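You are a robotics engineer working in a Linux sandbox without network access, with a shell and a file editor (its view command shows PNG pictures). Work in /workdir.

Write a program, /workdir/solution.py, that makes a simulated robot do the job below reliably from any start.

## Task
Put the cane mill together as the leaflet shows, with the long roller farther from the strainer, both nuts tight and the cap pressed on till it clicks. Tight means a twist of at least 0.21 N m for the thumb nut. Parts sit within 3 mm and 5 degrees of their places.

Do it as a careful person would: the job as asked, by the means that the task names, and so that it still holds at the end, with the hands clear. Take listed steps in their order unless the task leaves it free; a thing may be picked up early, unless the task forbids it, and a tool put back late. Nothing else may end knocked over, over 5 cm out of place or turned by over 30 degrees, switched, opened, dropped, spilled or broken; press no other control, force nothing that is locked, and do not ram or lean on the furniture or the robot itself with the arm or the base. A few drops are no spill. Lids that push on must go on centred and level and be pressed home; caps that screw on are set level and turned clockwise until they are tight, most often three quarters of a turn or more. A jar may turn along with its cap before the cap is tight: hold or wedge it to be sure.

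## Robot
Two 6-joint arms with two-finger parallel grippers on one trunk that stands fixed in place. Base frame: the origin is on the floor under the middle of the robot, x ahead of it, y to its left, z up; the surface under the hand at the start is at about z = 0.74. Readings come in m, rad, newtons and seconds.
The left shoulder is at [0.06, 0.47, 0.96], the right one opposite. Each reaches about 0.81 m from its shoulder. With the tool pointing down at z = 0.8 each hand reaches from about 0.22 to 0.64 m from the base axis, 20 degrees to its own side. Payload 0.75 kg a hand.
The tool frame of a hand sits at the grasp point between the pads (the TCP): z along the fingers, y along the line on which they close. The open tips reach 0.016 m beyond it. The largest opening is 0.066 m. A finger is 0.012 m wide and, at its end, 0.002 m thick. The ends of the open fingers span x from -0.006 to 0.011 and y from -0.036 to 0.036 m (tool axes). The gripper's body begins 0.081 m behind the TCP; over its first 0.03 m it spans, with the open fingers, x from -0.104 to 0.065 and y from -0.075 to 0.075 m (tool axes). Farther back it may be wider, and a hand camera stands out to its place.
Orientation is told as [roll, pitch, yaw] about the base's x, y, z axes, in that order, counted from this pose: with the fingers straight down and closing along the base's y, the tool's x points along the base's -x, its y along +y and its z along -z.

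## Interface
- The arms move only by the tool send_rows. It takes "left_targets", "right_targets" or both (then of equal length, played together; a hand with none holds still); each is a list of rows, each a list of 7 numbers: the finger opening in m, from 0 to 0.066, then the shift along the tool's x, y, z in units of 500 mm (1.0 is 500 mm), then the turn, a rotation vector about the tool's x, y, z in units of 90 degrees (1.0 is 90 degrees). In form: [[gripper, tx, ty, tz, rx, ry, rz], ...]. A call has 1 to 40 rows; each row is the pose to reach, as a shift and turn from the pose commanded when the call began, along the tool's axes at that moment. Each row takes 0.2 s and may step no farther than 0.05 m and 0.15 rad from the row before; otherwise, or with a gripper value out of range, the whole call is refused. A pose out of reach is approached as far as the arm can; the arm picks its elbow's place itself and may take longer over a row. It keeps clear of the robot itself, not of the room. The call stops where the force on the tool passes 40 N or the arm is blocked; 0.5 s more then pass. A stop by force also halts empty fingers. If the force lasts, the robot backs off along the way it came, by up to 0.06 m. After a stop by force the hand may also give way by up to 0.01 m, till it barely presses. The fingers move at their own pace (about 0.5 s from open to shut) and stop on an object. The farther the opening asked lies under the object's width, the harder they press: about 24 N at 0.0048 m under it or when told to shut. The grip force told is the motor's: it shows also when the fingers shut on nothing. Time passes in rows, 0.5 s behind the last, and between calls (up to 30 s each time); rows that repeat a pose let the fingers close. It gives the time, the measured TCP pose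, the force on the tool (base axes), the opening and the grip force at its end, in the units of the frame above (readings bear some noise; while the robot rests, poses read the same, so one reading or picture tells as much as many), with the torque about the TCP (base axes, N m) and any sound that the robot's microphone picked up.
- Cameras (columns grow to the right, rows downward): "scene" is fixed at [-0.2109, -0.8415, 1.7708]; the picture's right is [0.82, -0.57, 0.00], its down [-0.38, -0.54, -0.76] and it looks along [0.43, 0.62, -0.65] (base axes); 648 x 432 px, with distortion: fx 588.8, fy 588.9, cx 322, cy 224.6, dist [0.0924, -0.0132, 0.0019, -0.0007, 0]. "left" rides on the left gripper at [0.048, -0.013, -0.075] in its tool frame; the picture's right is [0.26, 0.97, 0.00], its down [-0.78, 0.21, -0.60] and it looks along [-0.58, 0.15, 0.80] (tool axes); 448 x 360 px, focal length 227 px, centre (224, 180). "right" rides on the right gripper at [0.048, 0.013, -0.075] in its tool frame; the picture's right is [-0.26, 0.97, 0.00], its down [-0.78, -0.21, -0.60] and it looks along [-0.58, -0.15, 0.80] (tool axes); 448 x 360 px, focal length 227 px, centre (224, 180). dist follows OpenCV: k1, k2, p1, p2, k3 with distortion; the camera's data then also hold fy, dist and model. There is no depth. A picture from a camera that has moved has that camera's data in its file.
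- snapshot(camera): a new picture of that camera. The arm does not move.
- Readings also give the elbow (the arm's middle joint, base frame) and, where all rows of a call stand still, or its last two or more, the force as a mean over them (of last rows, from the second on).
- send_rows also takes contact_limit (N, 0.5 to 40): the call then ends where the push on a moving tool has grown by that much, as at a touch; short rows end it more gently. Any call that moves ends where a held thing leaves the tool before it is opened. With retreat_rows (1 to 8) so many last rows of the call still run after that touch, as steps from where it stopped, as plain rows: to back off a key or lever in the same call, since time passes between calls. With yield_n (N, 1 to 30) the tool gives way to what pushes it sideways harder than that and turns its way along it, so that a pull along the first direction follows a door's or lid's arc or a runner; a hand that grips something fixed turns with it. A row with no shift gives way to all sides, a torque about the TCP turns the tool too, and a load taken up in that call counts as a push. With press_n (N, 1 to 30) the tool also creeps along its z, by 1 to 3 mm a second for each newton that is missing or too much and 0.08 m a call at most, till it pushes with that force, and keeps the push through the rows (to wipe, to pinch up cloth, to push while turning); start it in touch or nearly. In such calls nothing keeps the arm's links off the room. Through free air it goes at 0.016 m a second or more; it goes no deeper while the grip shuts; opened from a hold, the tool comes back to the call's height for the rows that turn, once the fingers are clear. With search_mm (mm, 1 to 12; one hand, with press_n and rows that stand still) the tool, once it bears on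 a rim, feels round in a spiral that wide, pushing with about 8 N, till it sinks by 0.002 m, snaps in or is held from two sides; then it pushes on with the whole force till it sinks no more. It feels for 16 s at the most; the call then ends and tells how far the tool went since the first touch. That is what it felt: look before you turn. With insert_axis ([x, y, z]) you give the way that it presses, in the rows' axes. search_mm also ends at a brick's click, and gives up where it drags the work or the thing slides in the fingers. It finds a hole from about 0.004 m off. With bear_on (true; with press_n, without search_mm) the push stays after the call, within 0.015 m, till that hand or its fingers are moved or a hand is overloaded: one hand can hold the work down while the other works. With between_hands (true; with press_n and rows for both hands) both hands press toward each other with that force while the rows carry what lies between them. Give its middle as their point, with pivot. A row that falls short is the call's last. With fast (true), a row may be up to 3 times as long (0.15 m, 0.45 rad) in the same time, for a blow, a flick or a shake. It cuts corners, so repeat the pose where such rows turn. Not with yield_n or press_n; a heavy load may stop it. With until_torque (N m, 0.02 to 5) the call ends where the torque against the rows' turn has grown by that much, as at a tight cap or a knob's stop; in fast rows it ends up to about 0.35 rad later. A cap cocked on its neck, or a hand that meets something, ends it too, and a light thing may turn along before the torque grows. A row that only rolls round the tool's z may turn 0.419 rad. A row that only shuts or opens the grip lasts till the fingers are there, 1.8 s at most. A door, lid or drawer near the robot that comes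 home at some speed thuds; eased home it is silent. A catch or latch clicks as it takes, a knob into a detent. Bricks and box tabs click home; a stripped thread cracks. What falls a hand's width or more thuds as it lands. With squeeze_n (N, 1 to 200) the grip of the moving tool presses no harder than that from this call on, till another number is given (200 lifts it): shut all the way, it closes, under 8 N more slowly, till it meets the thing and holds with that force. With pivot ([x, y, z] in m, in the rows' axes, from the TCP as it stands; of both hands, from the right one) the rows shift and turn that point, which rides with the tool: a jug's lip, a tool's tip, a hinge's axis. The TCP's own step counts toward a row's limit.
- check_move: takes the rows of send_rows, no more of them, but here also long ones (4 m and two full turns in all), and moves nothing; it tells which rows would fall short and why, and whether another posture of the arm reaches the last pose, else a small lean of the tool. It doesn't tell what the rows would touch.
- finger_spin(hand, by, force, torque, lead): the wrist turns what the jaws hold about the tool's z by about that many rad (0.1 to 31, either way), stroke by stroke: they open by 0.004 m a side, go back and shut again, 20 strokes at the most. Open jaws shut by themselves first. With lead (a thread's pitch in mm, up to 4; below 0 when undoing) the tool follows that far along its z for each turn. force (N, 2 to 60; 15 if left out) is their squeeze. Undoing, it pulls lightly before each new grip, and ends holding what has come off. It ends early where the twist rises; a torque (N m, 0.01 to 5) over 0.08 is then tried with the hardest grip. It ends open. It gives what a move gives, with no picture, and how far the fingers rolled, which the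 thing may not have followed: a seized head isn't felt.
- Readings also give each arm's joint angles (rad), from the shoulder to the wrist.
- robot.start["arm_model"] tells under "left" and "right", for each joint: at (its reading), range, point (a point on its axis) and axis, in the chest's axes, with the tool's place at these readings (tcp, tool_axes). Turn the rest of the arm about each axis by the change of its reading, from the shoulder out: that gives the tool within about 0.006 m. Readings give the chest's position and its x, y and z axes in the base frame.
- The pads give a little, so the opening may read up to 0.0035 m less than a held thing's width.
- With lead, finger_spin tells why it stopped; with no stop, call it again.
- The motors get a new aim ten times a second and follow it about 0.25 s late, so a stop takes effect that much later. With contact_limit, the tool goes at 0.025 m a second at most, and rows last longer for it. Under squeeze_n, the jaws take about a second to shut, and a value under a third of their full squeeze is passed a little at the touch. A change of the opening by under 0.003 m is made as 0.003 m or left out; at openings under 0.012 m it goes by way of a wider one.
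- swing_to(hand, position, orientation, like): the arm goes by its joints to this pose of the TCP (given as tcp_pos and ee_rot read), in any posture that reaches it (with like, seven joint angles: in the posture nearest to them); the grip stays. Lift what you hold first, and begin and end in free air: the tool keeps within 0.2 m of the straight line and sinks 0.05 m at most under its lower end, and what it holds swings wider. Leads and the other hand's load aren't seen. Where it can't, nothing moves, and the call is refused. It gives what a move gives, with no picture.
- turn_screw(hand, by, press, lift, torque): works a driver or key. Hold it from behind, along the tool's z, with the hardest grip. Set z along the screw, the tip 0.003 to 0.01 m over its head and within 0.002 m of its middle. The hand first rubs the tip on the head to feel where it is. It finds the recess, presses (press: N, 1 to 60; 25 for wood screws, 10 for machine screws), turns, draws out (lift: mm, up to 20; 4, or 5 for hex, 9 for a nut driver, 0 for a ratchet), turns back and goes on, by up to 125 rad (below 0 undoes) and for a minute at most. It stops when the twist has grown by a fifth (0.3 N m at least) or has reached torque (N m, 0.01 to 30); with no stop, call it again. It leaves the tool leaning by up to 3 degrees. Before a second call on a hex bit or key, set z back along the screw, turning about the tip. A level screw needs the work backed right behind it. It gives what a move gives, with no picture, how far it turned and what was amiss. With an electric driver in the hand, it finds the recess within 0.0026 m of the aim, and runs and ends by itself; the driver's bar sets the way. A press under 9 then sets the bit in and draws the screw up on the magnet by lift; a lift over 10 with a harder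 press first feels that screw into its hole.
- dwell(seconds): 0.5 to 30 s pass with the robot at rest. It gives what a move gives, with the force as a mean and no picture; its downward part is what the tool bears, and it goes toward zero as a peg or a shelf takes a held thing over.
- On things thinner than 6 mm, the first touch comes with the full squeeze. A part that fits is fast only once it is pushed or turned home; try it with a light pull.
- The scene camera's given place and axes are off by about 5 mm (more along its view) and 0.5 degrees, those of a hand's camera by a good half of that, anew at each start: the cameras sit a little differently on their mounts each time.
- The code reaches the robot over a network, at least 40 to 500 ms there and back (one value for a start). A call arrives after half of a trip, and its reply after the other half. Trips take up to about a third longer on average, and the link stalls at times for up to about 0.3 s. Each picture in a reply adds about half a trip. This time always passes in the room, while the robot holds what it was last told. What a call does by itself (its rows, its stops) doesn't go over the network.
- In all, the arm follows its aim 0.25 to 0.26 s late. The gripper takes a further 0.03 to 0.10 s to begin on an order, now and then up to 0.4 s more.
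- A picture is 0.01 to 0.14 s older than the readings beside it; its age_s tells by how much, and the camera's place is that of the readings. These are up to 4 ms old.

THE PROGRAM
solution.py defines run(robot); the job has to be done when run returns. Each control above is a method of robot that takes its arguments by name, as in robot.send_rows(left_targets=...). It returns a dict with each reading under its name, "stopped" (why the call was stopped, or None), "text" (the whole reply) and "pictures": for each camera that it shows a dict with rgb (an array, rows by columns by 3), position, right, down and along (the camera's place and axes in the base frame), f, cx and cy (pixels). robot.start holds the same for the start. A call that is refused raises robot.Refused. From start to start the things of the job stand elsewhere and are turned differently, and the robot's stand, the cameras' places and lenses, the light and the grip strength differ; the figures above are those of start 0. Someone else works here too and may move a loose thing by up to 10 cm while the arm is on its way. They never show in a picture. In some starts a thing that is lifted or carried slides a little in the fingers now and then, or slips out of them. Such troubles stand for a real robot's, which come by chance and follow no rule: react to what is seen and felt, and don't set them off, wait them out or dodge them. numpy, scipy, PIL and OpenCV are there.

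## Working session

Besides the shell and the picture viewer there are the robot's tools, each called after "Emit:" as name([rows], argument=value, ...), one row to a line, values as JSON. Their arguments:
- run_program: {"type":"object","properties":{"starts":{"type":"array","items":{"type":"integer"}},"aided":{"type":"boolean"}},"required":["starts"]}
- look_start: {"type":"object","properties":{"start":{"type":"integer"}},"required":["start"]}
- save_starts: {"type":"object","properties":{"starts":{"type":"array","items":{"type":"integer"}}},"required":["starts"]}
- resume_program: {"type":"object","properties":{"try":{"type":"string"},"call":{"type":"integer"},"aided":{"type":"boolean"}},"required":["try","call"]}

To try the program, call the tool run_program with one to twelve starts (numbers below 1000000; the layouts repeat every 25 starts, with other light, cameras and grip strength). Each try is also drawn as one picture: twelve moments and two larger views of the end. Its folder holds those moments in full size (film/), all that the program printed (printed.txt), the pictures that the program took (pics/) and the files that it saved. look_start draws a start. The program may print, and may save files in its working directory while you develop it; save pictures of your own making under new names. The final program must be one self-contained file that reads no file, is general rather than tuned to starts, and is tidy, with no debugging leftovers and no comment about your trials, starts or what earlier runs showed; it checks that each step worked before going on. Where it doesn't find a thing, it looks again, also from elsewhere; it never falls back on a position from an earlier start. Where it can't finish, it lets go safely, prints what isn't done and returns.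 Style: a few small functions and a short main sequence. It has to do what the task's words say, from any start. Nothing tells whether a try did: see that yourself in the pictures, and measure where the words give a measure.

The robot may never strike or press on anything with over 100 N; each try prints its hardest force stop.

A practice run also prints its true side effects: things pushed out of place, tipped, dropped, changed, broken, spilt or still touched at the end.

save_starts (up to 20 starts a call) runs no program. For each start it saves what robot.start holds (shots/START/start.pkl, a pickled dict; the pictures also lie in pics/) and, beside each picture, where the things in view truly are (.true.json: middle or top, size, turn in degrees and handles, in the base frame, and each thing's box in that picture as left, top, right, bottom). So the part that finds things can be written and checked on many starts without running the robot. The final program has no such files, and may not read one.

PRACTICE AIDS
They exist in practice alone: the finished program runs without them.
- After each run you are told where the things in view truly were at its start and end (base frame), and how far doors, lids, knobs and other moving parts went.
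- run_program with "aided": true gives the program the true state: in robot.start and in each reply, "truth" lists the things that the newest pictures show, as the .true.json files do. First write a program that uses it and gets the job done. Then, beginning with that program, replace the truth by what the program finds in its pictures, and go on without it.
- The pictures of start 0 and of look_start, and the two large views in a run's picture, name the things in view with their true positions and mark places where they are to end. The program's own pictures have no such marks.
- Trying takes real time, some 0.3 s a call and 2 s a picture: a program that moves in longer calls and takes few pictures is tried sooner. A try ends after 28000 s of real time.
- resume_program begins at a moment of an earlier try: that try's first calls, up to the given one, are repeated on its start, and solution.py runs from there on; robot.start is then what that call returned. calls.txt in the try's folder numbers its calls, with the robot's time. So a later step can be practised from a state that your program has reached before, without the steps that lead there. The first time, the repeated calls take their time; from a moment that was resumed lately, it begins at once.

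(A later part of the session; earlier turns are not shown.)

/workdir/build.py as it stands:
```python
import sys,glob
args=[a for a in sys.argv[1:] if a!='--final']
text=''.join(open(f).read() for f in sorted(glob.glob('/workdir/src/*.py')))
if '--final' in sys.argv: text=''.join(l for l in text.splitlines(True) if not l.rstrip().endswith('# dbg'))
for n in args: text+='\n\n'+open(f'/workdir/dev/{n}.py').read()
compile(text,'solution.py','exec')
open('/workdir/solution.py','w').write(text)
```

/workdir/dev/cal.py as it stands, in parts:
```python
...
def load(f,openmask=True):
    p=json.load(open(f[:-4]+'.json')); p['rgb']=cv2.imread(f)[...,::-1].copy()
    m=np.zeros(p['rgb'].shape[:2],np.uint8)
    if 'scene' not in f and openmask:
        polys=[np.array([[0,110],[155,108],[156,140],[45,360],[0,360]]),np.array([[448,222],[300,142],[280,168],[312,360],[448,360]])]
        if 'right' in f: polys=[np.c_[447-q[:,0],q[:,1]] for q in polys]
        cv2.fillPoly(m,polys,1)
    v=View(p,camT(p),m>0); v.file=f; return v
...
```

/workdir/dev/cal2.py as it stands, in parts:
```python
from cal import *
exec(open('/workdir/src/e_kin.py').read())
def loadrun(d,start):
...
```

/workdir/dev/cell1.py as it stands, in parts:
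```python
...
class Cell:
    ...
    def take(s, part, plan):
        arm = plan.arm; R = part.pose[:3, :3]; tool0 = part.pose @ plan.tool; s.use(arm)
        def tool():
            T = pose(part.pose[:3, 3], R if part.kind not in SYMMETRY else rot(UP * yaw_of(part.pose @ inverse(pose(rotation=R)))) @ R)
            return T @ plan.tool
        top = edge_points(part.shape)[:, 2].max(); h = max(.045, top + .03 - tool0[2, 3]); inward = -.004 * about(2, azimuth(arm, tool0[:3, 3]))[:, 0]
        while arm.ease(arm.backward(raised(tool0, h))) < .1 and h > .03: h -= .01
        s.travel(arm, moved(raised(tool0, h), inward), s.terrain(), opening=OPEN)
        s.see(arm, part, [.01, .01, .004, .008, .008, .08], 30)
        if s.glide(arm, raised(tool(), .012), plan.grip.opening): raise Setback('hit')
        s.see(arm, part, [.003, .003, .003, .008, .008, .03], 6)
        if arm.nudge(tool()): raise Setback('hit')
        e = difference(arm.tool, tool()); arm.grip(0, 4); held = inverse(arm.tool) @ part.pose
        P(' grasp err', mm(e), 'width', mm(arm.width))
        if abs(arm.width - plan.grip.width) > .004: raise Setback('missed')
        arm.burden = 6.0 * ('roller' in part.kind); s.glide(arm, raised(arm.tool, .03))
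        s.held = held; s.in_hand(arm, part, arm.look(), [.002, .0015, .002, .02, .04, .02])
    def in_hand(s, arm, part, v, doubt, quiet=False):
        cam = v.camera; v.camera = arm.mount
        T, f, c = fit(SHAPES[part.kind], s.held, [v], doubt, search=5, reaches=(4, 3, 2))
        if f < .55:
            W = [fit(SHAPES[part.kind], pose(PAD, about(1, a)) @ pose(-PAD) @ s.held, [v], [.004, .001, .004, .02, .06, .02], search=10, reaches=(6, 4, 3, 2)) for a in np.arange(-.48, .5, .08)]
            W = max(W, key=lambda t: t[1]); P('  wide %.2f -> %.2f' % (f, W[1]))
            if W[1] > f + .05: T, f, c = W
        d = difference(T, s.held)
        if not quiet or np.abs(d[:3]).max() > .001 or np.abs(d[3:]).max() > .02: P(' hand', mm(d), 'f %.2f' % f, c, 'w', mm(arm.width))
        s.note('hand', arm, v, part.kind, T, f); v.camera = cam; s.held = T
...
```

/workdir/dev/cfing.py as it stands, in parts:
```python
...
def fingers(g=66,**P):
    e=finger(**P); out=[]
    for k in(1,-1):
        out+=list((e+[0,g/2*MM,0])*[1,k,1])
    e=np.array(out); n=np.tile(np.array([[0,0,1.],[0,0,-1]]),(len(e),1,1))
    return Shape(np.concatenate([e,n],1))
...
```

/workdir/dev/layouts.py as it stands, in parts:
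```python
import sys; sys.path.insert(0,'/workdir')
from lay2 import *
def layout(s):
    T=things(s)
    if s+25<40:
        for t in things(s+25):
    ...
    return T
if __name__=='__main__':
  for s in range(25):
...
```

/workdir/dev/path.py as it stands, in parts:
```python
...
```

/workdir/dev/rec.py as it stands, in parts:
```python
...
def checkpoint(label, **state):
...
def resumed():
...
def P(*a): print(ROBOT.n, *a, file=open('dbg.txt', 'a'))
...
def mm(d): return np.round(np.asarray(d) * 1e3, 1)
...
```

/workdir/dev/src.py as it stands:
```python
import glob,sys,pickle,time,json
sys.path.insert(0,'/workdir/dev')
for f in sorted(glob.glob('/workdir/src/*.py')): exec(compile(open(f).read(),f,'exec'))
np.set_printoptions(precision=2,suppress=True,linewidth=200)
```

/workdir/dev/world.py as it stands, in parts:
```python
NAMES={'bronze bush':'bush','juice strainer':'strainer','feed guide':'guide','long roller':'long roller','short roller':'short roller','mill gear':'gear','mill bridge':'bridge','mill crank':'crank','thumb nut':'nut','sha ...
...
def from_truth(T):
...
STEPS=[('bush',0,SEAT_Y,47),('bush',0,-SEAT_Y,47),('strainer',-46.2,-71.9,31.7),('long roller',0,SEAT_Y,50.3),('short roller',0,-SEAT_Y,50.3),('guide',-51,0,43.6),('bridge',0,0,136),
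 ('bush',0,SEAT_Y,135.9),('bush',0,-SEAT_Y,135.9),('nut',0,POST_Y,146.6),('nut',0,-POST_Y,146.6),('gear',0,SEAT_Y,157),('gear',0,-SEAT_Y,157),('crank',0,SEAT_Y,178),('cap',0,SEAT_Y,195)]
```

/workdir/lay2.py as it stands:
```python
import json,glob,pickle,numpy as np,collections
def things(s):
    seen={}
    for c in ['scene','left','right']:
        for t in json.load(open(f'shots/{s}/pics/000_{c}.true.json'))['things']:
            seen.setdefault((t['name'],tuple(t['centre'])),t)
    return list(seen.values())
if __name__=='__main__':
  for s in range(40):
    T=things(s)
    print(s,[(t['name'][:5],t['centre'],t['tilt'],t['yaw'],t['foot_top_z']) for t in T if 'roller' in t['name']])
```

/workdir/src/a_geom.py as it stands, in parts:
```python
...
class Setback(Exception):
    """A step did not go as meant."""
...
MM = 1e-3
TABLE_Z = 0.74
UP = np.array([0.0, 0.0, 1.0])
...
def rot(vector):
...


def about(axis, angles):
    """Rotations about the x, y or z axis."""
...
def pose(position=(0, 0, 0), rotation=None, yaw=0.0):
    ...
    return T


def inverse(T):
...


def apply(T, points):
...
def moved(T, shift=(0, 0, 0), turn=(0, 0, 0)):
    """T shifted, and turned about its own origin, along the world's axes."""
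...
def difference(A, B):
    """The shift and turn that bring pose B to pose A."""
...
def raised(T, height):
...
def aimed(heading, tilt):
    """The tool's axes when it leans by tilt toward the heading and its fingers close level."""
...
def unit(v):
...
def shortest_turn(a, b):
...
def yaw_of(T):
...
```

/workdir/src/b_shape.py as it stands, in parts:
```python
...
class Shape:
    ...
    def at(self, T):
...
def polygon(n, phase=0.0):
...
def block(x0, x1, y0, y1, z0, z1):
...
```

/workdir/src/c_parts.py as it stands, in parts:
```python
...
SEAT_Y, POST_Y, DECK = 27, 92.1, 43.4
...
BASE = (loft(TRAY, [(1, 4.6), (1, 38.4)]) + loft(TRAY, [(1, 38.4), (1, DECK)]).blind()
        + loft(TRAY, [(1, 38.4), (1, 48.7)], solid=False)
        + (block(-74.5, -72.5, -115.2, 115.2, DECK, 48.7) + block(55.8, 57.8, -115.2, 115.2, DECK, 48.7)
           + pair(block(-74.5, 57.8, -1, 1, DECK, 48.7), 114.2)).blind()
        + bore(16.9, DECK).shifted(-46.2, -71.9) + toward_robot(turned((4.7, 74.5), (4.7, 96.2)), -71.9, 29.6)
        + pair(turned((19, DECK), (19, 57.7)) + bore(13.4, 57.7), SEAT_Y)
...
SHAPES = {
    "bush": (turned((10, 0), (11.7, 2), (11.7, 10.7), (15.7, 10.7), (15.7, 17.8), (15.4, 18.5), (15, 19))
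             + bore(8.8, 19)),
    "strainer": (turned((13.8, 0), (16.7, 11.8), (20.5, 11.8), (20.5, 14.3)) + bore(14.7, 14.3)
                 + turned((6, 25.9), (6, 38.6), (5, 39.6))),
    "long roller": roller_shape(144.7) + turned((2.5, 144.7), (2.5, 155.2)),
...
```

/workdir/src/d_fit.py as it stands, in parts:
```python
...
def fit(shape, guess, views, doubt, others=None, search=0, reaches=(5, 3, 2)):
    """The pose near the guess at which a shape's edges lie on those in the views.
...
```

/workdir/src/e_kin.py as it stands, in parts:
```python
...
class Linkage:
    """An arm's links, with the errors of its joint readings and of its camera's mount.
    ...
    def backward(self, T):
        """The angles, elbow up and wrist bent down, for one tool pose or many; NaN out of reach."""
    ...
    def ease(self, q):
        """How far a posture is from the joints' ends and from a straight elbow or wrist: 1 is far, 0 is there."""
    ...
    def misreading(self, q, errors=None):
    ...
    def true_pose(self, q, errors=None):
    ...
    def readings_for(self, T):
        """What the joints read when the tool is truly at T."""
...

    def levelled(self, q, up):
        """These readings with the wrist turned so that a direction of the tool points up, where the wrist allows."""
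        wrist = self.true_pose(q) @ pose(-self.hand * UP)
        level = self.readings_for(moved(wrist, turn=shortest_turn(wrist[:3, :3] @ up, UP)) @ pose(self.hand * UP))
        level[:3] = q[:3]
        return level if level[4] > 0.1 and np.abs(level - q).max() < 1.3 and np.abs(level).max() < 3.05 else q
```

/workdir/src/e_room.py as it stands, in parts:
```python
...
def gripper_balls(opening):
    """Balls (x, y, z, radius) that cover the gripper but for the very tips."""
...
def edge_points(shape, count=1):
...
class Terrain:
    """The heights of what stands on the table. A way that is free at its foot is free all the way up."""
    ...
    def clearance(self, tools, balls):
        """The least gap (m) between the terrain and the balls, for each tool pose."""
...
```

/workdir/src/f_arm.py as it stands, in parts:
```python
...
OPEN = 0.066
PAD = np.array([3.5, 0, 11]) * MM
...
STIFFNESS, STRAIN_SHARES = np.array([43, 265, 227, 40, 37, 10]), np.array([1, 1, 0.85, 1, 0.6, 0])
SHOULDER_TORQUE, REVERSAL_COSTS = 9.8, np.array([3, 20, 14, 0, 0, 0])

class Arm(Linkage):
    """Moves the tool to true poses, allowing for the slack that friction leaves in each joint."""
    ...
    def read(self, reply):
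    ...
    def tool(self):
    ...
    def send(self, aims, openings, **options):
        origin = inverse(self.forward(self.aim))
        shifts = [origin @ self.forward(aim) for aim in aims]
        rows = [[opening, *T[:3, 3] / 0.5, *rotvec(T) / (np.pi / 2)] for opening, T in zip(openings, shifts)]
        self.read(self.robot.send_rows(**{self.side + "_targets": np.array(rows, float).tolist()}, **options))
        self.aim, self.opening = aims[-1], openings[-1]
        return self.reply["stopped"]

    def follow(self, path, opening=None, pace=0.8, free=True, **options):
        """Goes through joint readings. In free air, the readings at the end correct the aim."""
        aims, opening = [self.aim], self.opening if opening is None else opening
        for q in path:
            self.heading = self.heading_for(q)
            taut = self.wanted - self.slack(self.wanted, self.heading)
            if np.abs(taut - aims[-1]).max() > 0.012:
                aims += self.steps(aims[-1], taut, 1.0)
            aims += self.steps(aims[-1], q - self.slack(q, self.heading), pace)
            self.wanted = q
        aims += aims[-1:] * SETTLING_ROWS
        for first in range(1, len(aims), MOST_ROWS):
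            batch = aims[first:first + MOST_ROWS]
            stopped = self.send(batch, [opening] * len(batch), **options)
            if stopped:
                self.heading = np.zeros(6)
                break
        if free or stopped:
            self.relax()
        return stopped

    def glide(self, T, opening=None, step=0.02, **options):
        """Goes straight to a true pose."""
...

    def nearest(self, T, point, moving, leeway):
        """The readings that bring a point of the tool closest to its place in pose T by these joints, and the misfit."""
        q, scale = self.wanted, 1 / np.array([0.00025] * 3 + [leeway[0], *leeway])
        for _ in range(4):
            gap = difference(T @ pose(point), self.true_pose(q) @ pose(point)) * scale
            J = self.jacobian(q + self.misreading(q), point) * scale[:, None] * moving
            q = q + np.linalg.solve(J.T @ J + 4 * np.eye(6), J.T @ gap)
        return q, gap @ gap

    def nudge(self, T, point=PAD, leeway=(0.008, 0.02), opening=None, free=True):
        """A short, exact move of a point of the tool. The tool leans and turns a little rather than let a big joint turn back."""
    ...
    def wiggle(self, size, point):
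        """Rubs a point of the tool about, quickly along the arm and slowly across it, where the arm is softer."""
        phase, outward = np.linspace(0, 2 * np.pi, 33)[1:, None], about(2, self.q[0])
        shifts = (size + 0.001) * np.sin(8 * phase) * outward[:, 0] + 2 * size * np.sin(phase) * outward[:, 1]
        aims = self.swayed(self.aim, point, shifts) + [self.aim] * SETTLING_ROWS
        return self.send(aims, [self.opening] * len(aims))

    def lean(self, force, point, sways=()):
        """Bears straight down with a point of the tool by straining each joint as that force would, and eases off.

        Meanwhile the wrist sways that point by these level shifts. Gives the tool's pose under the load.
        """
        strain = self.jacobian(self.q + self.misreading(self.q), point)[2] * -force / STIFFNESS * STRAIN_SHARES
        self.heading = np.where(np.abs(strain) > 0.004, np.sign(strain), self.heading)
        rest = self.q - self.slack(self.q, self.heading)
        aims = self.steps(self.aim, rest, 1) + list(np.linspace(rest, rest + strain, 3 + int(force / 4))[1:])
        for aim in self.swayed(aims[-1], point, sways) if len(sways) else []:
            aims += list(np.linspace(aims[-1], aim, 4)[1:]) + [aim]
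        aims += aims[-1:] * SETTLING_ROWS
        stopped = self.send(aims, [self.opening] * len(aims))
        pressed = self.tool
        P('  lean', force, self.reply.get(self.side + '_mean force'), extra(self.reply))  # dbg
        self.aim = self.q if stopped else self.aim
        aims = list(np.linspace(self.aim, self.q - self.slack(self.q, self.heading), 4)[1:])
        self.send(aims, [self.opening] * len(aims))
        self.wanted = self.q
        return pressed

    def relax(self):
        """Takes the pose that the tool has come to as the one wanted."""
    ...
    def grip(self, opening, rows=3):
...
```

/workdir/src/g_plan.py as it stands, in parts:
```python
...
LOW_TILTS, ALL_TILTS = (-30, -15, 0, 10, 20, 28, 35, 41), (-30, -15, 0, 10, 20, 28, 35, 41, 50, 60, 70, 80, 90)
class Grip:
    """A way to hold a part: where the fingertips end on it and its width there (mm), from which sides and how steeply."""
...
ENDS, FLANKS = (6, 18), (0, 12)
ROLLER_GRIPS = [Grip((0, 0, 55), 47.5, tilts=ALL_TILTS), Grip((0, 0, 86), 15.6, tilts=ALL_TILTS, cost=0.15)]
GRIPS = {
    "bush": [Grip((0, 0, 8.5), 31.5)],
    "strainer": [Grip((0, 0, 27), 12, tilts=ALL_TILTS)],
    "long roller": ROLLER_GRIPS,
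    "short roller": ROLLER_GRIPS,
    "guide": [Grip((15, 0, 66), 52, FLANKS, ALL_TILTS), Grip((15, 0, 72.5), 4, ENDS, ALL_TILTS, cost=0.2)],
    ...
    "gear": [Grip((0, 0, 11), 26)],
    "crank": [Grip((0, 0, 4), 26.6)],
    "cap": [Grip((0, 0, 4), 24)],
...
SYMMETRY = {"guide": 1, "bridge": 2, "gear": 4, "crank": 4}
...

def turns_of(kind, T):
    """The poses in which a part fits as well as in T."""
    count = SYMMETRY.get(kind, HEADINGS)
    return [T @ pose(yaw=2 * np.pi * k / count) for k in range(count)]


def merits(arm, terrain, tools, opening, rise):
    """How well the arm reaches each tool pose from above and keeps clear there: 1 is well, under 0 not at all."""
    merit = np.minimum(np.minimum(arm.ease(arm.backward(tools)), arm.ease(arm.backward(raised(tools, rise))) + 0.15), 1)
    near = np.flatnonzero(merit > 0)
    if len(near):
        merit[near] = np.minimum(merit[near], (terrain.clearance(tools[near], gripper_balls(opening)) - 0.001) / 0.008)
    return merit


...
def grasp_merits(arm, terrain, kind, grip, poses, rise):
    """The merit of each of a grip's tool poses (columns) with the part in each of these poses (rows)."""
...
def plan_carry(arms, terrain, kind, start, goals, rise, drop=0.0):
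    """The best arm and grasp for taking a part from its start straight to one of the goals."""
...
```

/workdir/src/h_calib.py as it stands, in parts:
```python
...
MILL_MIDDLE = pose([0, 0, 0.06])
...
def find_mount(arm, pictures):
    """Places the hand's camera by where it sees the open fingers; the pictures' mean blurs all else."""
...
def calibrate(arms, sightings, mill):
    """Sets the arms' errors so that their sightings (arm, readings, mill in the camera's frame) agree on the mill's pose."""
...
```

```bash
cd /workdir
cat > dev/goalside.py <<'EOF'
exec(open('/workdir/dev/src.py').read()); exec(open('/workdir/dev/world.py').read())
from layouts import layout
import collections
ENTRY=[11,11,12,17,17,15,70,70,42,14,14,49,21,28,11]
st=pickle.load(open('/workdir/shots/0/start.pkl','rb')); arms=[Linkage(st,h) for h in('left','right')]
M=collections.defaultdict(list)
for s in range(25):
    m=from_truth(layout(s))[0]
    if m is not None: M[tuple(m[:2,3].round(2).tolist())].append(s)
for m in sorted(M):
    mill=pose([*m,TABLE_Z]); done=[BASE.at(mill)]; out=[]
    for (k,x,y,z),en in zip(STEPS,ENTRY):
        G=mill@pose(np.array([x,y,z])*MM); ter=Terrain(done); o=[]
        for a in arms:
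            best=max(((m_.max(),np.degrees(g.tilts[(m_>=min(m_.max(),.5)).any(0)]).min()) for g in GRIPS[k] for m_ in [grasp_merits(a,ter,k,g,raised(np.array(turns_of(k,G)[:4 if k in SYMMETRY else 1]),.003),(en+8)*MM)]),key=lambda t:(min(t[0],.5),-t[1]))
            o.append('--' if best[0]<=0 else '%d@%d'%(best[0]*9,max(best[1],0)))
        out.append(k[:2]+' '+'/'.join(o)); done.append(SHAPES[k].at(G@pose(yaw=np.pi/2*(k=='crank'))))
    print(m,M[m],'|'.join(out))
EOF
python dev/goalside.py
```

```text
(0.42, -0.1) [5] bu 0@41/6@0|bu 3@35/6@0|st 5@50/9@0|lo 9@0/9@0|sh 3@59/9@0|gu 0@59/9@0|br 6@41/9@0|bu 4@28/5@0|bu 1@41/5@0|nu 9@0/9@0|nu --/9@0|ge 9@0/9@0|ge 4@41/9@0|cr 9@0/9@0|ca 9@0/9@0
(0.42, 0.0) [12, 17] bu 5@0/5@0|bu 5@0/5@0|st 9@0/9@0|lo 9@0/9@0|sh 9@0/9@0|gu 9@0/9@0|br 9@0/9@0|bu 5@0/4@20|bu 4@0/5@0|nu 9@0/6@0|nu 9@0/9@0|ge 9@0/9@0|ge 9@0/9@0|cr 9@0/9@0|ca 9@0/9@0
(0.42, 0.1) [8] bu 6@0/3@35|bu 6@0/1@35|st 9@0/9@0|lo 9@0/9@35|sh 9@0/9@0|gu 9@0/0@59|br 9@0/6@41|bu 5@0/3@41|bu 5@0/4@28|nu 9@0/--|nu 9@0/9@0|ge 9@0/6@41|ge 9@0/9@0|cr 9@0/7@41|ca 9@0/7@41
(0.42, 0.2) [16] bu 6@0/--|bu 6@0/--|st 9@0/9@0|lo 9@0/--|sh 9@0/3@70|gu 6@0/--|br 9@0/--|bu 5@0/--|bu 5@0/--|nu 9@0/--|nu 9@0/9@0|ge 9@0/--|ge 9@0/--|cr 9@0/--|ca 9@0/--
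(0.47, -0.1) [18] bu --/6@0|bu --/6@0|st 1@59/9@0|lo 9@0/9@0|sh 1@80/9@0|gu --/9@0|br --/9@0|bu 3@35/5@0|bu --/5@0|nu 9@0/9@0|nu --/9@0|ge 9@35/9@0|ge --/9@0|cr 9@35/9@0|ca 9@35/9@0
(0.47, -0.05) [7, 13, 15, 23] bu 4@35/6@0|bu 4@35/6@0|st 7@41/9@0|lo 9@0/9@0|sh 9@41/9@0|gu 6@0/9@0|br 6@41/9@0|bu 4@28/4@0|bu 3@35/5@0|nu 9@0/9@0|nu --/9@0|ge 9@0/9@0|ge 4@41/9@0|cr 9@0/9@0|ca 9@0/9@0
(0.47, 0.0) [0, 4, 6] bu 5@0/5@0|bu 5@20/4@28|st 9@0/9@0|lo 9@0/9@0|sh 9@0/9@0|gu 9@0/9@0|br 9@0/9@0|bu 4@0/4@28|bu 4@28/4@0|nu 9@0/3@41|nu 5@35/9@0|ge 9@0/9@0|ge 9@0/9@0|cr 9@0/9@0|ca 9@0/9@0
(0.47, 0.05) [9, 10] bu 5@0/4@35|bu 6@0/4@35|st 9@0/9@0|lo 9@0/9@35|sh 9@0/9@0|gu 9@0/6@0|br 9@0/6@41|bu 5@0/3@41|bu 4@0/4@28|nu 9@0/--|nu 9@0/9@0|ge 9@0/9@41|ge 9@0/9@0|cr 9@0/9@35|ca 9@0/9@35
(0.52, -0.1) [11] bu --/6@0|bu --/5@0|st --/9@0|lo 9@41/9@0|sh 1@70/9@0|gu --/9@0|br --/9@0|bu 2@41/4@0|bu --/5@0|nu 9@0/8@0|nu --/9@0|ge 1@41/9@0|ge --/9@0|cr 3@41/9@0|ca 3@41/9@0
(0.52, -0.05) [3, 21, 24] bu 1@35/5@0|bu 1@41/4@0|st 4@50/9@0|lo 9@0/9@0|sh 5@59/9@0|gu 3@59/9@0|br --/9@0|bu 3@35/4@28|bu --/4@0|nu 9@0/5@41|nu --/9@0|ge 9@35/9@0|ge --/9@0|cr 9@35/9@0|ca 9@35/9@0
(0.52, 0.0) [1, 2, 14] bu 4@28/4@0|bu 4@0/4@0|st 8@35/9@0|lo 9@0/9@0|sh 9@50/9@0|gu 9@0/9@0|br 5@41/5@41|bu 4@28/3@41|bu 3@35/4@28|nu 9@0/--|nu 0@41/9@0|ge 9@0/9@35|ge 7@41/9@0|cr 9@0/9@35|ca 9@0/9@35
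(0.52, 0.05) [22] bu 4@20/1@41|bu 5@0/1@35|st 9@0/9@0|lo 9@0/7@41|sh 9@0/5@0|gu 9@0/3@59|br 9@0/--|bu 4@0/--|bu 4@28/3@0|nu 9@0/--|nu 6@35/9@0|ge 9@0/--|ge 9@0/9@0|cr 9@0/1@41|ca 9@0/1@41
(0.57, 0.0) [19] bu 2@41/1@41|bu 1@41/2@41|st 5@50/9@0|lo 9@0/8@41|sh 8@50/9@0|gu 6@41/6@41|br --/--|bu 3@35/--|bu --/3@0|nu 9@0/--|nu --/9@0|ge 9@35/1@41|ge 1@41/9@35|cr 9@35/2@41|ca 9@35/2@41
```

```bash
cd /workdir
python - <<'EOF'
s=open('/workdir/src/f_arm.py').read()
s=s.replace("    def nearest(self",'''    def column(self, q):
        """Readings from q upward, a rung apart: straight up where the arm can, else in the shoulder's arc."""
        path = [q]
        while len(path) <= RUNGS[-1]:
            T = self.true_pose(q)
            higher = self.backward(raised(T, RUNG)) - self.misreading(q)
            if self.ease(higher) < -0.15 or (self.burden and higher[1] > q[1] - 0.008):
                higher = self.levelled(q - [0, RUNG / 0.55, 0, 0, 0, 0], T[2, :3])
            path.append(q := higher)
        return path

    def crossing(self, start, end, level):
        """Readings from start to end. An overloaded shoulder rises first; a load is kept level."""
        corner = np.r_[start[0], end[1], start[2:]] if self.burden and end[1] < start[1] else start
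        legs = [np.linspace(a, b, int(np.ceil(np.abs(b - a).max() / 0.06)) + 1)[1:] for a, b in ((start, corner), (corner, end))]
        path, ups = np.concatenate(legs + [[end]]), [self.true_pose(q)[2, :3] for q in (start, end)]
        return [self.levelled(q, up) if level else q for q, up in zip(path, unit(np.linspace(*ups, len(path))))]

    def nearest(self''')
s=s.replace("SHOULDER_TORQUE, REV","RUNG, RUNGS = 0.02, (1, 3, 5, 8, 12)\nSHOULDER_TORQUE, REV")
open('/workdir/src/f_arm.py','w').write(s)
s=open('/workdir/src/e_kin.py').read()
s=s.replace("level = self.readings_for(moved(wrist, turn=shortest_turn(wrist[:3, :3] @ up, UP)) @ pose(self.hand * UP))\n        level[:3] = q[:3]","level = self.backward(moved(wrist, turn=shortest_turn(wrist[:3, :3] @ up, UP)) @ pose(self.hand * UP)) - self.misreading(q)")
s=s.replace("    def levelled(",'''    def outward(self, T):
        return unit((T[:3, 3] - self.shoulder) * [1, 1, 0])

    def levelled(''')
open('/workdir/src/e_kin.py','w').write(s)
s=open('/workdir/src/g_plan.py').read()
s=s.replace('"crank": [Grip((0, 0, 4), 26.6)]','"crank": [Grip((58, 0, 1), 16.6, FLANKS)]').replace('Grip((0, 0, 86), 15.6, tilts=ALL_TILTS, cost=0.15)','Grip((0, 0, 84), 15.6, tilts=ALL_TILTS, cost=0.3)')
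a=s.index("RISE = "); b=s.index("def turns_of"); s=s[:a].rstrip('\n')+'\n\n\n'+s[b:]
open('/workdir/src/g_plan.py','w').write(s)
EOF
cat > src/i_cell.py <<'EOF'

# ---------------------------------------------------------------- the work place

class Part:
    def __init__(self, kind, T):
        self.kind, self.pose, self.seated = kind, T, False

    @property
    def shape(self):
        return SHAPES[self.kind].at(self.pose)


def load_balls(shape):
    points = edge_points(shape, 3)
    points = points[np.unique(np.rint(points / 0.007), axis=0, return_index=True)[1]]
    return np.c_[points, np.zeros(len(points))]


class Cell:
    """The two arms and what is known of the things on the table."""

    def __init__(self, robot):
        self.robot, self.arms = robot, [Arm(robot, side) for side in ("left", "right")]
        self.mill, self.parts, self.fixtures, self.busy = None, [], [], None

    def terrain(self, without=None):
        return Terrain([BASE.at(self.mill)] + self.fixtures + [part.shape for part in self.parts if part is not without])

    def assembly(self, without=None):
        """The mill as far as it is built, in its own frame."""
        return sum((part.shape.at(inverse(self.mill)) for part in self.parts if part.seated and part is not without), BASE)

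    def travel(self, arm, T, terrain, load=None):
        """Rises, crosses over and comes down to a tool pose, by the way that keeps clearest."""
        balls = gripper_balls(OPEN) if load is None else np.r_[gripper_balls(arm.width), load_balls(load)]

        def risks(path):
            return 0.05 + 5 * np.exp(-terrain.clearance(np.array([arm.true_pose(q) for q in path]), balls) / 0.008)

        up, down = arm.column(arm.q), arm.column(arm.readings_for(T))
        up_risks, down_risks, ways = np.cumsum(risks(up)), np.cumsum(risks(down)), []
        for i, j in itertools.product(RUNGS, RUNGS):
            across = arm.crossing(up[i], down[j], load is not None)
            ways.append((up_risks[i] + risks(across).sum() + down_risks[j], up[1:i + 1], across, down[j - 1::-1]))
        _, rise, across, descent = min(ways, key=lambda way: way[0])
        P(' travel risk %.1f' % _, len(rise), len(descent))  # dbg
        arm.follow(rise + across, pace=0.6 if arm.burden else 0.8)
        arm.follow(descent, OPEN if load is None else None)

    def park(self, arm):
        self.travel(arm, pose([0.3, arm.shoulder[1] * 0.95, 1.08], aimed(0, 0.2)), self.terrain())

    def use(self, arm):
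        if self.busy not in (None, arm):
            self.park(self.busy)
        self.busy = arm

    def sight_mill(self, view, guess, cover=None, doubt=1.0, without=None):
        """Where this arm, in this posture, sees the mill."""
        T, found, count = fit(self.assembly(without), guess, [view], np.repeat([0.003, 0.008], 3) * doubt, cover, search=5 * (doubt > 0.5), reaches=(4, 3, 2))
        note('mill', self.busy, view, 'base', T, found, self)  # dbg
        self.found = found  # dbg
        return T

    def sight_part(self, view, part, doubt, search):
        near = [other.shape for other in self.parts if other is not part and np.linalg.norm(other.pose[:3, 3] - part.pose[:3, 3]) < 0.2]
        T, found, _ = fit(SHAPES[part.kind], part.pose, [view], doubt, sum(near, BASE.at(self.mill)), search=search, reaches=(6, 4, 3, 2))
        note('table', self.busy, view, part.kind, T, found, self)  # dbg
        P(' see', mm(difference(T, part.pose)), 'f %.2f' % found)  # dbg
        if found < 0.4:
            raise Setback(f"the {part.kind} is not where it was")
        part.pose = T
EOF
cat > src/k_hold.py <<'EOF'


# ---------------------------------------------------------------- a part in the fingers

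ROLLER_WEIGHT = 6.0
LEEWAY = {"bridge": (0.004, 0.003), "guide": (0.008, 0.008), "gear": (0.008, 0.015), "crank": (0.008, 0.015)}
PROBES = np.r_[[[0, 0]] * 2, 1.3 * polygon(5)[[0, 2, 4, 1, 3]], 2.6 * polygon(7, 0.4)[[0, 3, 6, 2, 5, 1, 4]]] * MM


def take(cell, part, plan):
    """Comes down on a part, looking twice on the way, and shuts the fingers on it."""
    arm, planned = plan.arm, part.pose @ plan.tool

    def grasp():
        T = part.pose @ plan.tool
        if part.kind not in SYMMETRY:
            T = part.pose @ pose(yaw=yaw_of(inverse(part.pose) @ planned @ inverse(plan.tool))) @ plan.tool
        return T

    height = max(0.045, edge_points(part.shape)[:, 2].max() + 0.03 - planned[2, 3])
    while height > 0.03 and arm.ease(arm.backward(raised(planned, height))) < 0.1:
        height -= 0.01
    cell.use(arm)
    cell.travel(arm, moved(raised(planned, height), -0.004 * arm.outward(planned)), cell.terrain())
    cell.sight_part(arm.look(), part, [0.01, 0.01, 0.004, 0.008, 0.008, 0.08], 30)
    arm.glide(raised(grasp(), 0.012), plan.grip.opening)
    cell.sight_part(arm.look(), part, [0.003, 0.003, 0.003, 0.008, 0.008, 0.03], 6)
    for _ in range(3):
        arm.nudge(grasp())
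        if np.linalg.norm(difference(arm.tool @ pose(PAD), grasp() @ pose(PAD))[:3]) < 0.002:
            break
    P(' grasp err', mm(difference(arm.tool, grasp())))  # dbg
    arm.grip(0, 4)
    if abs(arm.width - plan.grip.width) > 0.004:
        raise Setback(f"the fingers missed the {part.kind}")
    return Hold(cell, arm, part, plan.grip)


class Hold:
    """A part in the fingers. Its goal is given in the world as this arm sees it."""

    def __init__(self, cell, arm, part, grip):
        self.cell, self.arm, self.part, self.grip = cell, arm, part, grip
        self.pose, self.goal = inverse(arm.tool) @ part.pose, part.pose
        arm.burden = ROLLER_WEIGHT * ("roller" in part.kind)

    @property
    def shape(self):
        return SHAPES[self.part.kind].at(self.pose)

    @property
    def error(self):
        return difference(self.arm.tool @ self.pose, self.goal)

    def tool_for(self, height):
        return raised(self.goal, height) @ inverse(self.pose)

    def look(self):
        """Takes a picture and finds in it how the part now sits in the fingers."""
        view, shape = self.arm.look(), SHAPES[self.part.kind]
        camera, view.camera = view.camera, self.arm.mount
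        T, found, _ = fit(shape, self.pose, [view], [0.002, 0.0015, 0.002, 0.02, 0.04, 0.02], search=5, reaches=(4, 3, 2))
        if found < 0.55:
            swings = [pose(PAD, about(1, angle)) @ pose(-PAD) @ self.pose for angle in np.arange(-0.48, 0.5, 0.08)]
            wide = max((fit(shape, guess, [view], [0.004, 0.001, 0.004, 0.02, 0.06, 0.02], search=12, reaches=(6, 4, 3, 2)) for guess in swings),
                       key=lambda result: result[1])
            P('  wide %.2f -> %.2f' % (found, wide[1]))  # dbg
            T, found, _ = wide if wide[1] > found + 0.05 else (T, found, _)
        d = difference(T, self.pose)  # dbg
        if found < .55 or np.abs(d[:3]).max() > .001 or np.abs(d[3:]).max() > .02: P(' hand', mm(d), 'f %.2f' % found, 'w', mm(self.arm.width))  # dbg
        note('hand', self.arm, view, self.part.kind, T, found, self.cell)  # dbg
        self.pose, view.camera = T, camera
        return view

    def lift(self):
        self.arm.glide(raised(self.arm.tool, 0.03))
        self.look()

    def choose_goal(self, goals, drop, rise):
        tools = raised(np.array(goals), drop) @ inverse(self.pose)
        merit = merits(self.arm, self.cell.terrain(self.part), tools, self.grip.opening, rise - drop, 3)
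        P(' goal merit %.2f' % merit.max())  # dbg
        if merit.max() < -0.2:
            raise Setback(f"the {self.part.kind} cannot be set in as it is held")
        self.goal = goals[merit.argmax()]

    def hover(self, height):
        """Carries the part to over its goal, at least this high, and as high as it takes to keep well clear."""
        terrain, balls = self.cell.terrain(self.part), np.r_[gripper_balls(self.arm.width), load_balls(self.shape)]
        heights = height + np.arange(0, 0.1, 0.004)
        tools = np.array([self.tool_for(h) for h in heights])
        scores = np.minimum(terrain.clearance(tools, balls), 0.02) - 0.05 * heights - np.maximum(-self.arm.ease(self.arm.backward(tools)), 0)
        T = tools[scores.argmax()]
        self.cell.travel(self.arm, moved(T, -0.004 * self.arm.outward(T)), terrain, self.shape)

    def step(self, height, probe=(0, 0), free=True):
        T = moved(self.tool_for(height), [*probe, 0])
        self.arm.nudge(T, self.pose[:3, 3], LEEWAY.get(self.part.kind, (0.008, 0.05)), free=free)

    def centre(self, height, probe=(0, 0), tries=7):
        """Comes down to a height in ever shorter steps, till the part is right over its goal."""
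        log = []  # dbg
        for count in range(tries):
            error = self.error
            off = np.linalg.norm(error[:2] - probe) + abs(error[5]) * 0.09 * (self.part.kind == "bridge")
            if off < 0.0005 + 0.00005 * count and height - 0.0015 < error[2] < height + 0.002:
                break
            self.step(max(height, 0.6 * height + 0.4 * error[2] - 0.0005), probe)
            log.append(mm(self.error[:3]).tolist())  # dbg
        P(' centre', log, mm(self.error[3:]))  # dbg

    def sink(self, height, probe=(0, 0)):
        """Lowers the part to a height, with a wiggle if it catches. Tells whether it got there."""
        self.step(height - 0.0025, probe, free=False)
        log = [mm(self.error[:3]).tolist()]  # dbg
        for size in (0.0012, 0.0022):
            if self.error[2] > height:
                self.arm.wiggle(size, self.pose[:3, 3])
                log.append(mm(self.error[:3]).tolist())  # dbg
        P(' sink', mm(height), log, mm(self.error[3:]))  # dbg
        return self.error[2] <= height

    def release(self):
        self.arm.grip(self.grip.opening - 0.002)
        self.arm.burden = 0.0
        self.arm.relax()
EOF
cat > src/m_steps.py <<'EOF'


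# ---------------------------------------------------------------- putting parts in their seats

class Seat:
    """A part's place in the mill, the heights over it at which the part may catch, and the height to let go at (mm)."""

    def __init__(self, kind, place, gates, drop=3.5):
        self.kind, self.place, self.gates, self.drop = kind, pose(np.array(place) * MM), np.array(gates) * MM, drop * MM
        self.rise = self.gates[0] + 0.012


SEATS = ([Seat("bush", (0, y, 47), [11], 9) for y in (SEAT_Y, -SEAT_Y)] + [Seat("strainer", (-46.2, -71.9, 31.7), [12])]
         + [Seat("short roller", (0, -SEAT_Y, 50.3), [16.5]), Seat("long roller", (0, SEAT_Y, 50.3), [16.5])]
         + [Seat("guide", (-51, 0, 43.6), [15]), Seat("bridge", (0, 0, 136), [70, 25])]
         + [Seat("bush", (0, SEAT_Y, 135.9), [70, 59, 21, 11], 9), Seat("bush", (0, -SEAT_Y, 135.9), [42, 21, 11], 9)]
         + [Seat("nut", (0, y, 146.6), [14], 12) for y in (POST_Y, -POST_Y)]
         + [Seat("gear", (0, SEAT_Y, 157), [48.5, 38]), Seat("gear", (0, -SEAT_Y, 157), [21, 9])]
         + [Seat("crank", (0, SEAT_Y, 178), [27.5, 17]), Seat("cap", (0, SEAT_Y, 195), [10.5], 8)])


class Insertion:
    """Brings a held part into its seat, by where the hand's camera sees the mill."""

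    def __init__(self, hold, seat, seen=None):
        self.hold, self.cell, self.seat, self.blind = hold, hold.cell, seat, seen is not None
        self.place = inverse(self.cell.mill) @ hold.goal
        self.seen = seen if self.blind else self.cell.mill
        hold.goal = self.seen @ self.place

    def look(self):
        view = self.hold.look()
        self.seen = self.cell.sight_mill(view, self.seen, self.hold.shape.at(self.hold.arm.tool), 0.05 if self.blind else 1)
        self.hold.goal = self.seen @ self.place
        P(' mill', mm(difference(self.seen, self.cell.mill))[:3], 'f %.2f' % self.cell.found, 'ERR', mm(self.hold.error))  # dbg

    def approach(self):
        hold, gate = self.hold, self.seat.gates[0]
        hold.hover(gate + 0.012)
        self.look()
        if hold.error[2] > gate + 0.035:
            hold.step(hold.error[2] - 0.008)
        hold.step(min(hold.error[2] - 0.002, gate + 0.009))
        self.look()

    def thread(self, gate):
        hold = self.hold
        for count, probe in enumerate(PROBES):
            if count:
                hold.arm.relax()
                hold.step(gate + 0.005, probe)
                self.look()
            hold.centre(gate + 0.002, probe, 7 if gate == self.seat.gates[0] else 3)
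            if hold.sink(max(gate - 0.003, self.seat.drop), probe):
                return
        raise Setback(f"the {self.seat.kind} does not go in")

    def finish(self):
        hold = self.hold
        for height in np.linspace(hold.error[2], self.seat.drop, 1 + int(np.ceil(max(hold.error[2] - self.seat.drop, 0) / 0.007)))[1:]:
            hold.sink(height)
        hold.release()
        hold.part.pose, hold.part.seated = self.cell.mill @ self.place, True


def inspect(cell, arm, part, seen):
    """Rises off a seated part and measures how far it is from its place."""
    arm.follow(arm.column(arm.q)[1:3], max(arm.opening, 0.03))
    view = arm.look()
    seen = cell.sight_mill(view, seen, part.shape, without=part)
    place = seen @ inverse(cell.mill) @ part.pose
    T, found, _ = fit(SHAPES[part.kind], place, [view], [0.0007, 0.0007, 0.004, 0.04, 0.04, 0.1], cell.assembly(part).at(seen), search=6)
    note('placed', arm, view, part.kind, T, found, cell)  # dbg
    P(' placed', mm(difference(T, place)), 'f %.2f %.2f' % (cell.found, found)); truth(part)  # dbg
    part.pose = part.pose @ pose(yaw=yaw_of(inverse(place) @ T))
    return difference(T, place), found


def press(arm, point, opening, force, sways):
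    """Sets the fingertips down on a point and leans on it."""
    axes = arm.tool[:3, :3]
    corners = np.array([[8.6, 0, 16], [-1.2, 0, 16]]) * MM
    weights = np.exp(-(corners - corners.mean(0)) @ axes[2] / 0.001)
    tip = weights @ corners / weights.sum()
    T, ahead = pose(point - axes @ tip, axes), unit(np.cross(axes[:, 1], UP))
    ahead *= np.sign(ahead @ arm.outward(T))
    arm.glide(raised(T, 0.018))
    arm.nudge(raised(T, 0.011), tip, opening=opening)
    arm.nudge(raised(T, 0.007), tip)
    arm.nudge(raised(T, 0.002), tip)
    err = lambda A: mm((apply(A, tip) - point) @ np.c_[ahead, np.cross(UP, ahead), UP]); before = err(arm.tool)  # dbg
    pressed = arm.lean(force, tip, [ahead * sway for sway in sways])
    P(' leant', before, err(pressed))  # dbg
    return apply(pressed, tip)[2] - point[2]
EOF
python - <<'EOF'
s=open('/workdir/src/f_arm.py').read()
s=s.replace("""        self.aim, self.opening = aims[-1], openings[-1]
        return self.reply["stopped"]
""","""        self.aim, self.opening = aims[-1], openings[-1]
        if self.reply["stopped"]:
            P('STOPPED', self.reply["stopped"])  # dbg
            self.heading, self.wanted, self.aim = np.zeros(6), self.q, self.q
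        return self.reply["stopped"]
""")
s=s.replace("""            stopped = self.send(batch, [opening] * len(batch), **options)
            if stopped:
                self.heading = np.zeros(6)
                break
        if free or stopped:
            self.relax()
        return stopped
""","""            if self.send(batch, [opening] * len(batch)):
                raise Setback(self.reply["stopped"])
        if free:
            self.relax()
""").replace("pace=0.8, free=True, **options):","pace=0.8, free=True):")
s=s.replace("        self.aim = self.q if stopped else self.aim\n","").replace("        stopped = self.send(aims, [self.opening] * len(aims))\n        pressed","        self.send(aims, [self.opening] * len(aims))\n        pressed")
open('/workdir/src/f_arm.py','w').write(s)
s=open('/workdir/src/g_plan.py').read()
s=s.replace("def merits(arm, terrain, tools, opening, rise):","def merits(arm, terrain, tools, opening, rise, most=1):").replace("+ 0.15), 1)","+ 0.15), most)").replace("np.flatnonzero(merit > 0)","np.flatnonzero(merit > -0.2)")
open('/workdir/src/g_plan.py','w').write(s)
EOF
cat > dev/aid.py <<'EOF'
def note(what, arm, v, kind, T, f, c):
    ROBOT.views.append(dict(what=what, call=ROBOT.n, side=arm.side, q=v.q, camera=v.camera, mount=arm.mount, errors=arm.errors, width=arm.width, kind=kind, T=T, f=f, picture=v.picture, mask=v.mask,
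                            placed=[(p.kind, inverse(c.mill) @ p.pose) for p in c.parts if p.seated]))
def truth(part):
    T = [t for t in ROBOT.truth if NAMES.get(t['name']) == part.kind]
    if T:
        t = min(T, key=lambda t: np.linalg.norm(t['centre'] - part.pose[:3, 3])); P('  TRUTH', t['centre'], t['yaw'], t.get('tilt'), t['foot_top_z'])
def viewpoint(arm, target, distance, R):
    ray = unit(np.array([0, -0.3, 1]))
    return pose(target - R @ (arm.mount[:3, 3] + arm.mount[:3, :3] @ ray * distance), R)
def learn(s):
    views = []; ter = s.terrain(); target = apply(s.mill, [0, 0, 0.05])
    for arm in s.arms: find_mount(arm, [ROBOT.start['pictures'][arm.side]]); s.park(arm)
    for arm in s.arms:
        mine = []; d = arm.outward(s.mill); az = np.arctan2(d[1], d[0])
        for dist, head, tilt, spin in ((.42, 0, .3, 0), (.3, .7, .25, .5), (.27, 0, .3, 1.0), (.26, 0, .45, 0), (.27, 0, .3, -1.0), (.3, -.7, .25, -.5), (.36, 0, .6, 0)):
            for extra in (0, .1, .2, .3, .4):
                T = viewpoint(arm, target, dist, aimed(az + head, tilt + extra) @ rot(UP * spin)); T = raised(T, max(0, .97 - T[2, 3]))
                if arm.ease(arm.backward(T)) > .4: break
            else: P('no view'); continue
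            arm.follow([arm.readings_for(T)]); mine.append(arm.look())
        find_mount(arm, [v.picture for v in mine]); views += [(arm, v) for v in mine]; s.park(arm)
    for rd in range(3):
        S = []; F = []
        for arm, v in views:
            v.camera = arm.true_pose(v.q) @ arm.mount
            if rd == 0:
                tries = [fit(BASE, moved(s.mill, turn=v.camera[:3, 2] * a), [v], [.015] * 3 + [.04] * 3, search=28, reaches=(8, 6, 4, 2)) for a in (-.06, 0, .06)]
                T, f, c = max(tries, key=lambda t: t[1])
            else: T, f, c = fit(BASE, s.mill, [v], [.005] * 3 + [.015] * 3, reaches=(5, 3, 2))
            S.append((arm, v.q, inverse(v.camera) @ T)); F.append(f)
        s.mill = calibrate(s.arms, S, s.mill)
    r = np.array([difference(a.true_pose(q) @ a.mount @ z @ MILL_MIDDLE, s.mill @ MILL_MIDDLE) for a, q, z in S])
    P('mill', mm(s.mill[:2, 3]), mm(yaw_of(s.mill)), 'res', mm(r.std(0)), 'found', np.round(np.mean(F), 2))
def begin(robot):
    c = Cell(robot); c.mill, parts, c.fixtures = from_truth(robot.start['truth']); c.parts = [Part(k, T) for k, T, _ in parts]
    c.fixtures.append(block(-36, 36, -85, 85, 0, 24).at(c.mill @ pose([.06, .275, 0]))); learn(c); return c
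def fetch(c, seat, goals):
    k = seat.kind
    for attempt in range(3):
        plan, part = max(((plan_carry(c.arms, c.terrain(p), k, p.pose, goals, seat.rise, seat.drop - .0025), p) for p in c.parts if p.kind == k and not p.seated), key=lambda t: t[0].score)
        arm = plan.arm; P('=====', SEATS.index(seat), k, arm.side, np.round(plan.info, 2), 'w', plan.grip.width); seen = None
        if k == 'bridge':
            c.use(arm); c.travel(arm, raised(plan.goal @ plan.tool, seat.gates[0]), c.terrain()); seen = c.sight_mill(arm.look(), c.mill); P(' rehearsed', mm(difference(seen, c.mill)), c.found)
        try: hold = take(c, part, plan)
        except Setback as e:
            P('setback', e); t = min((t for t in from_truth(ROBOT.truth)[1] if t[0] == k), key=lambda t: np.linalg.norm(t[1][:3, 3] - part.pose[:3, 3])); part.pose = t[1]
            arm.glide(raised(arm.tool, .01), OPEN); continue
        hold.lift(); hold.choose_goal(goals, seat.drop - .0025, seat.rise); return Insertion(hold, seat, seen)
EOF
cat > dev/x13.py <<'EOF'
def experiment(robot):
    st = resumed(); c, first = (st['c'], st['i']) if st else (begin(robot), 0)
    for i in range(first, 9):
        checkpoint('step', c=c, i=i); seat = SEATS[i]; k = seat.kind
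        job = fetch(c, seat, turns_of(k, c.mill @ seat.place)); job.approach(); arm, part = job.hold.arm, job.hold.part
        for gate in seat.gates: job.thread(gate)
        job.finish()
        if k == 'bush': press(arm, apply(job.hold.goal, [0, 0, .019]), .021, 13, np.array([9, -2, 6]) * MM)
        inspect(c, arm, part, job.seen)
    checkpoint('step', c=c, i=9)
EOF
python build.py rec world aid x13
```

```text
(no output)
```

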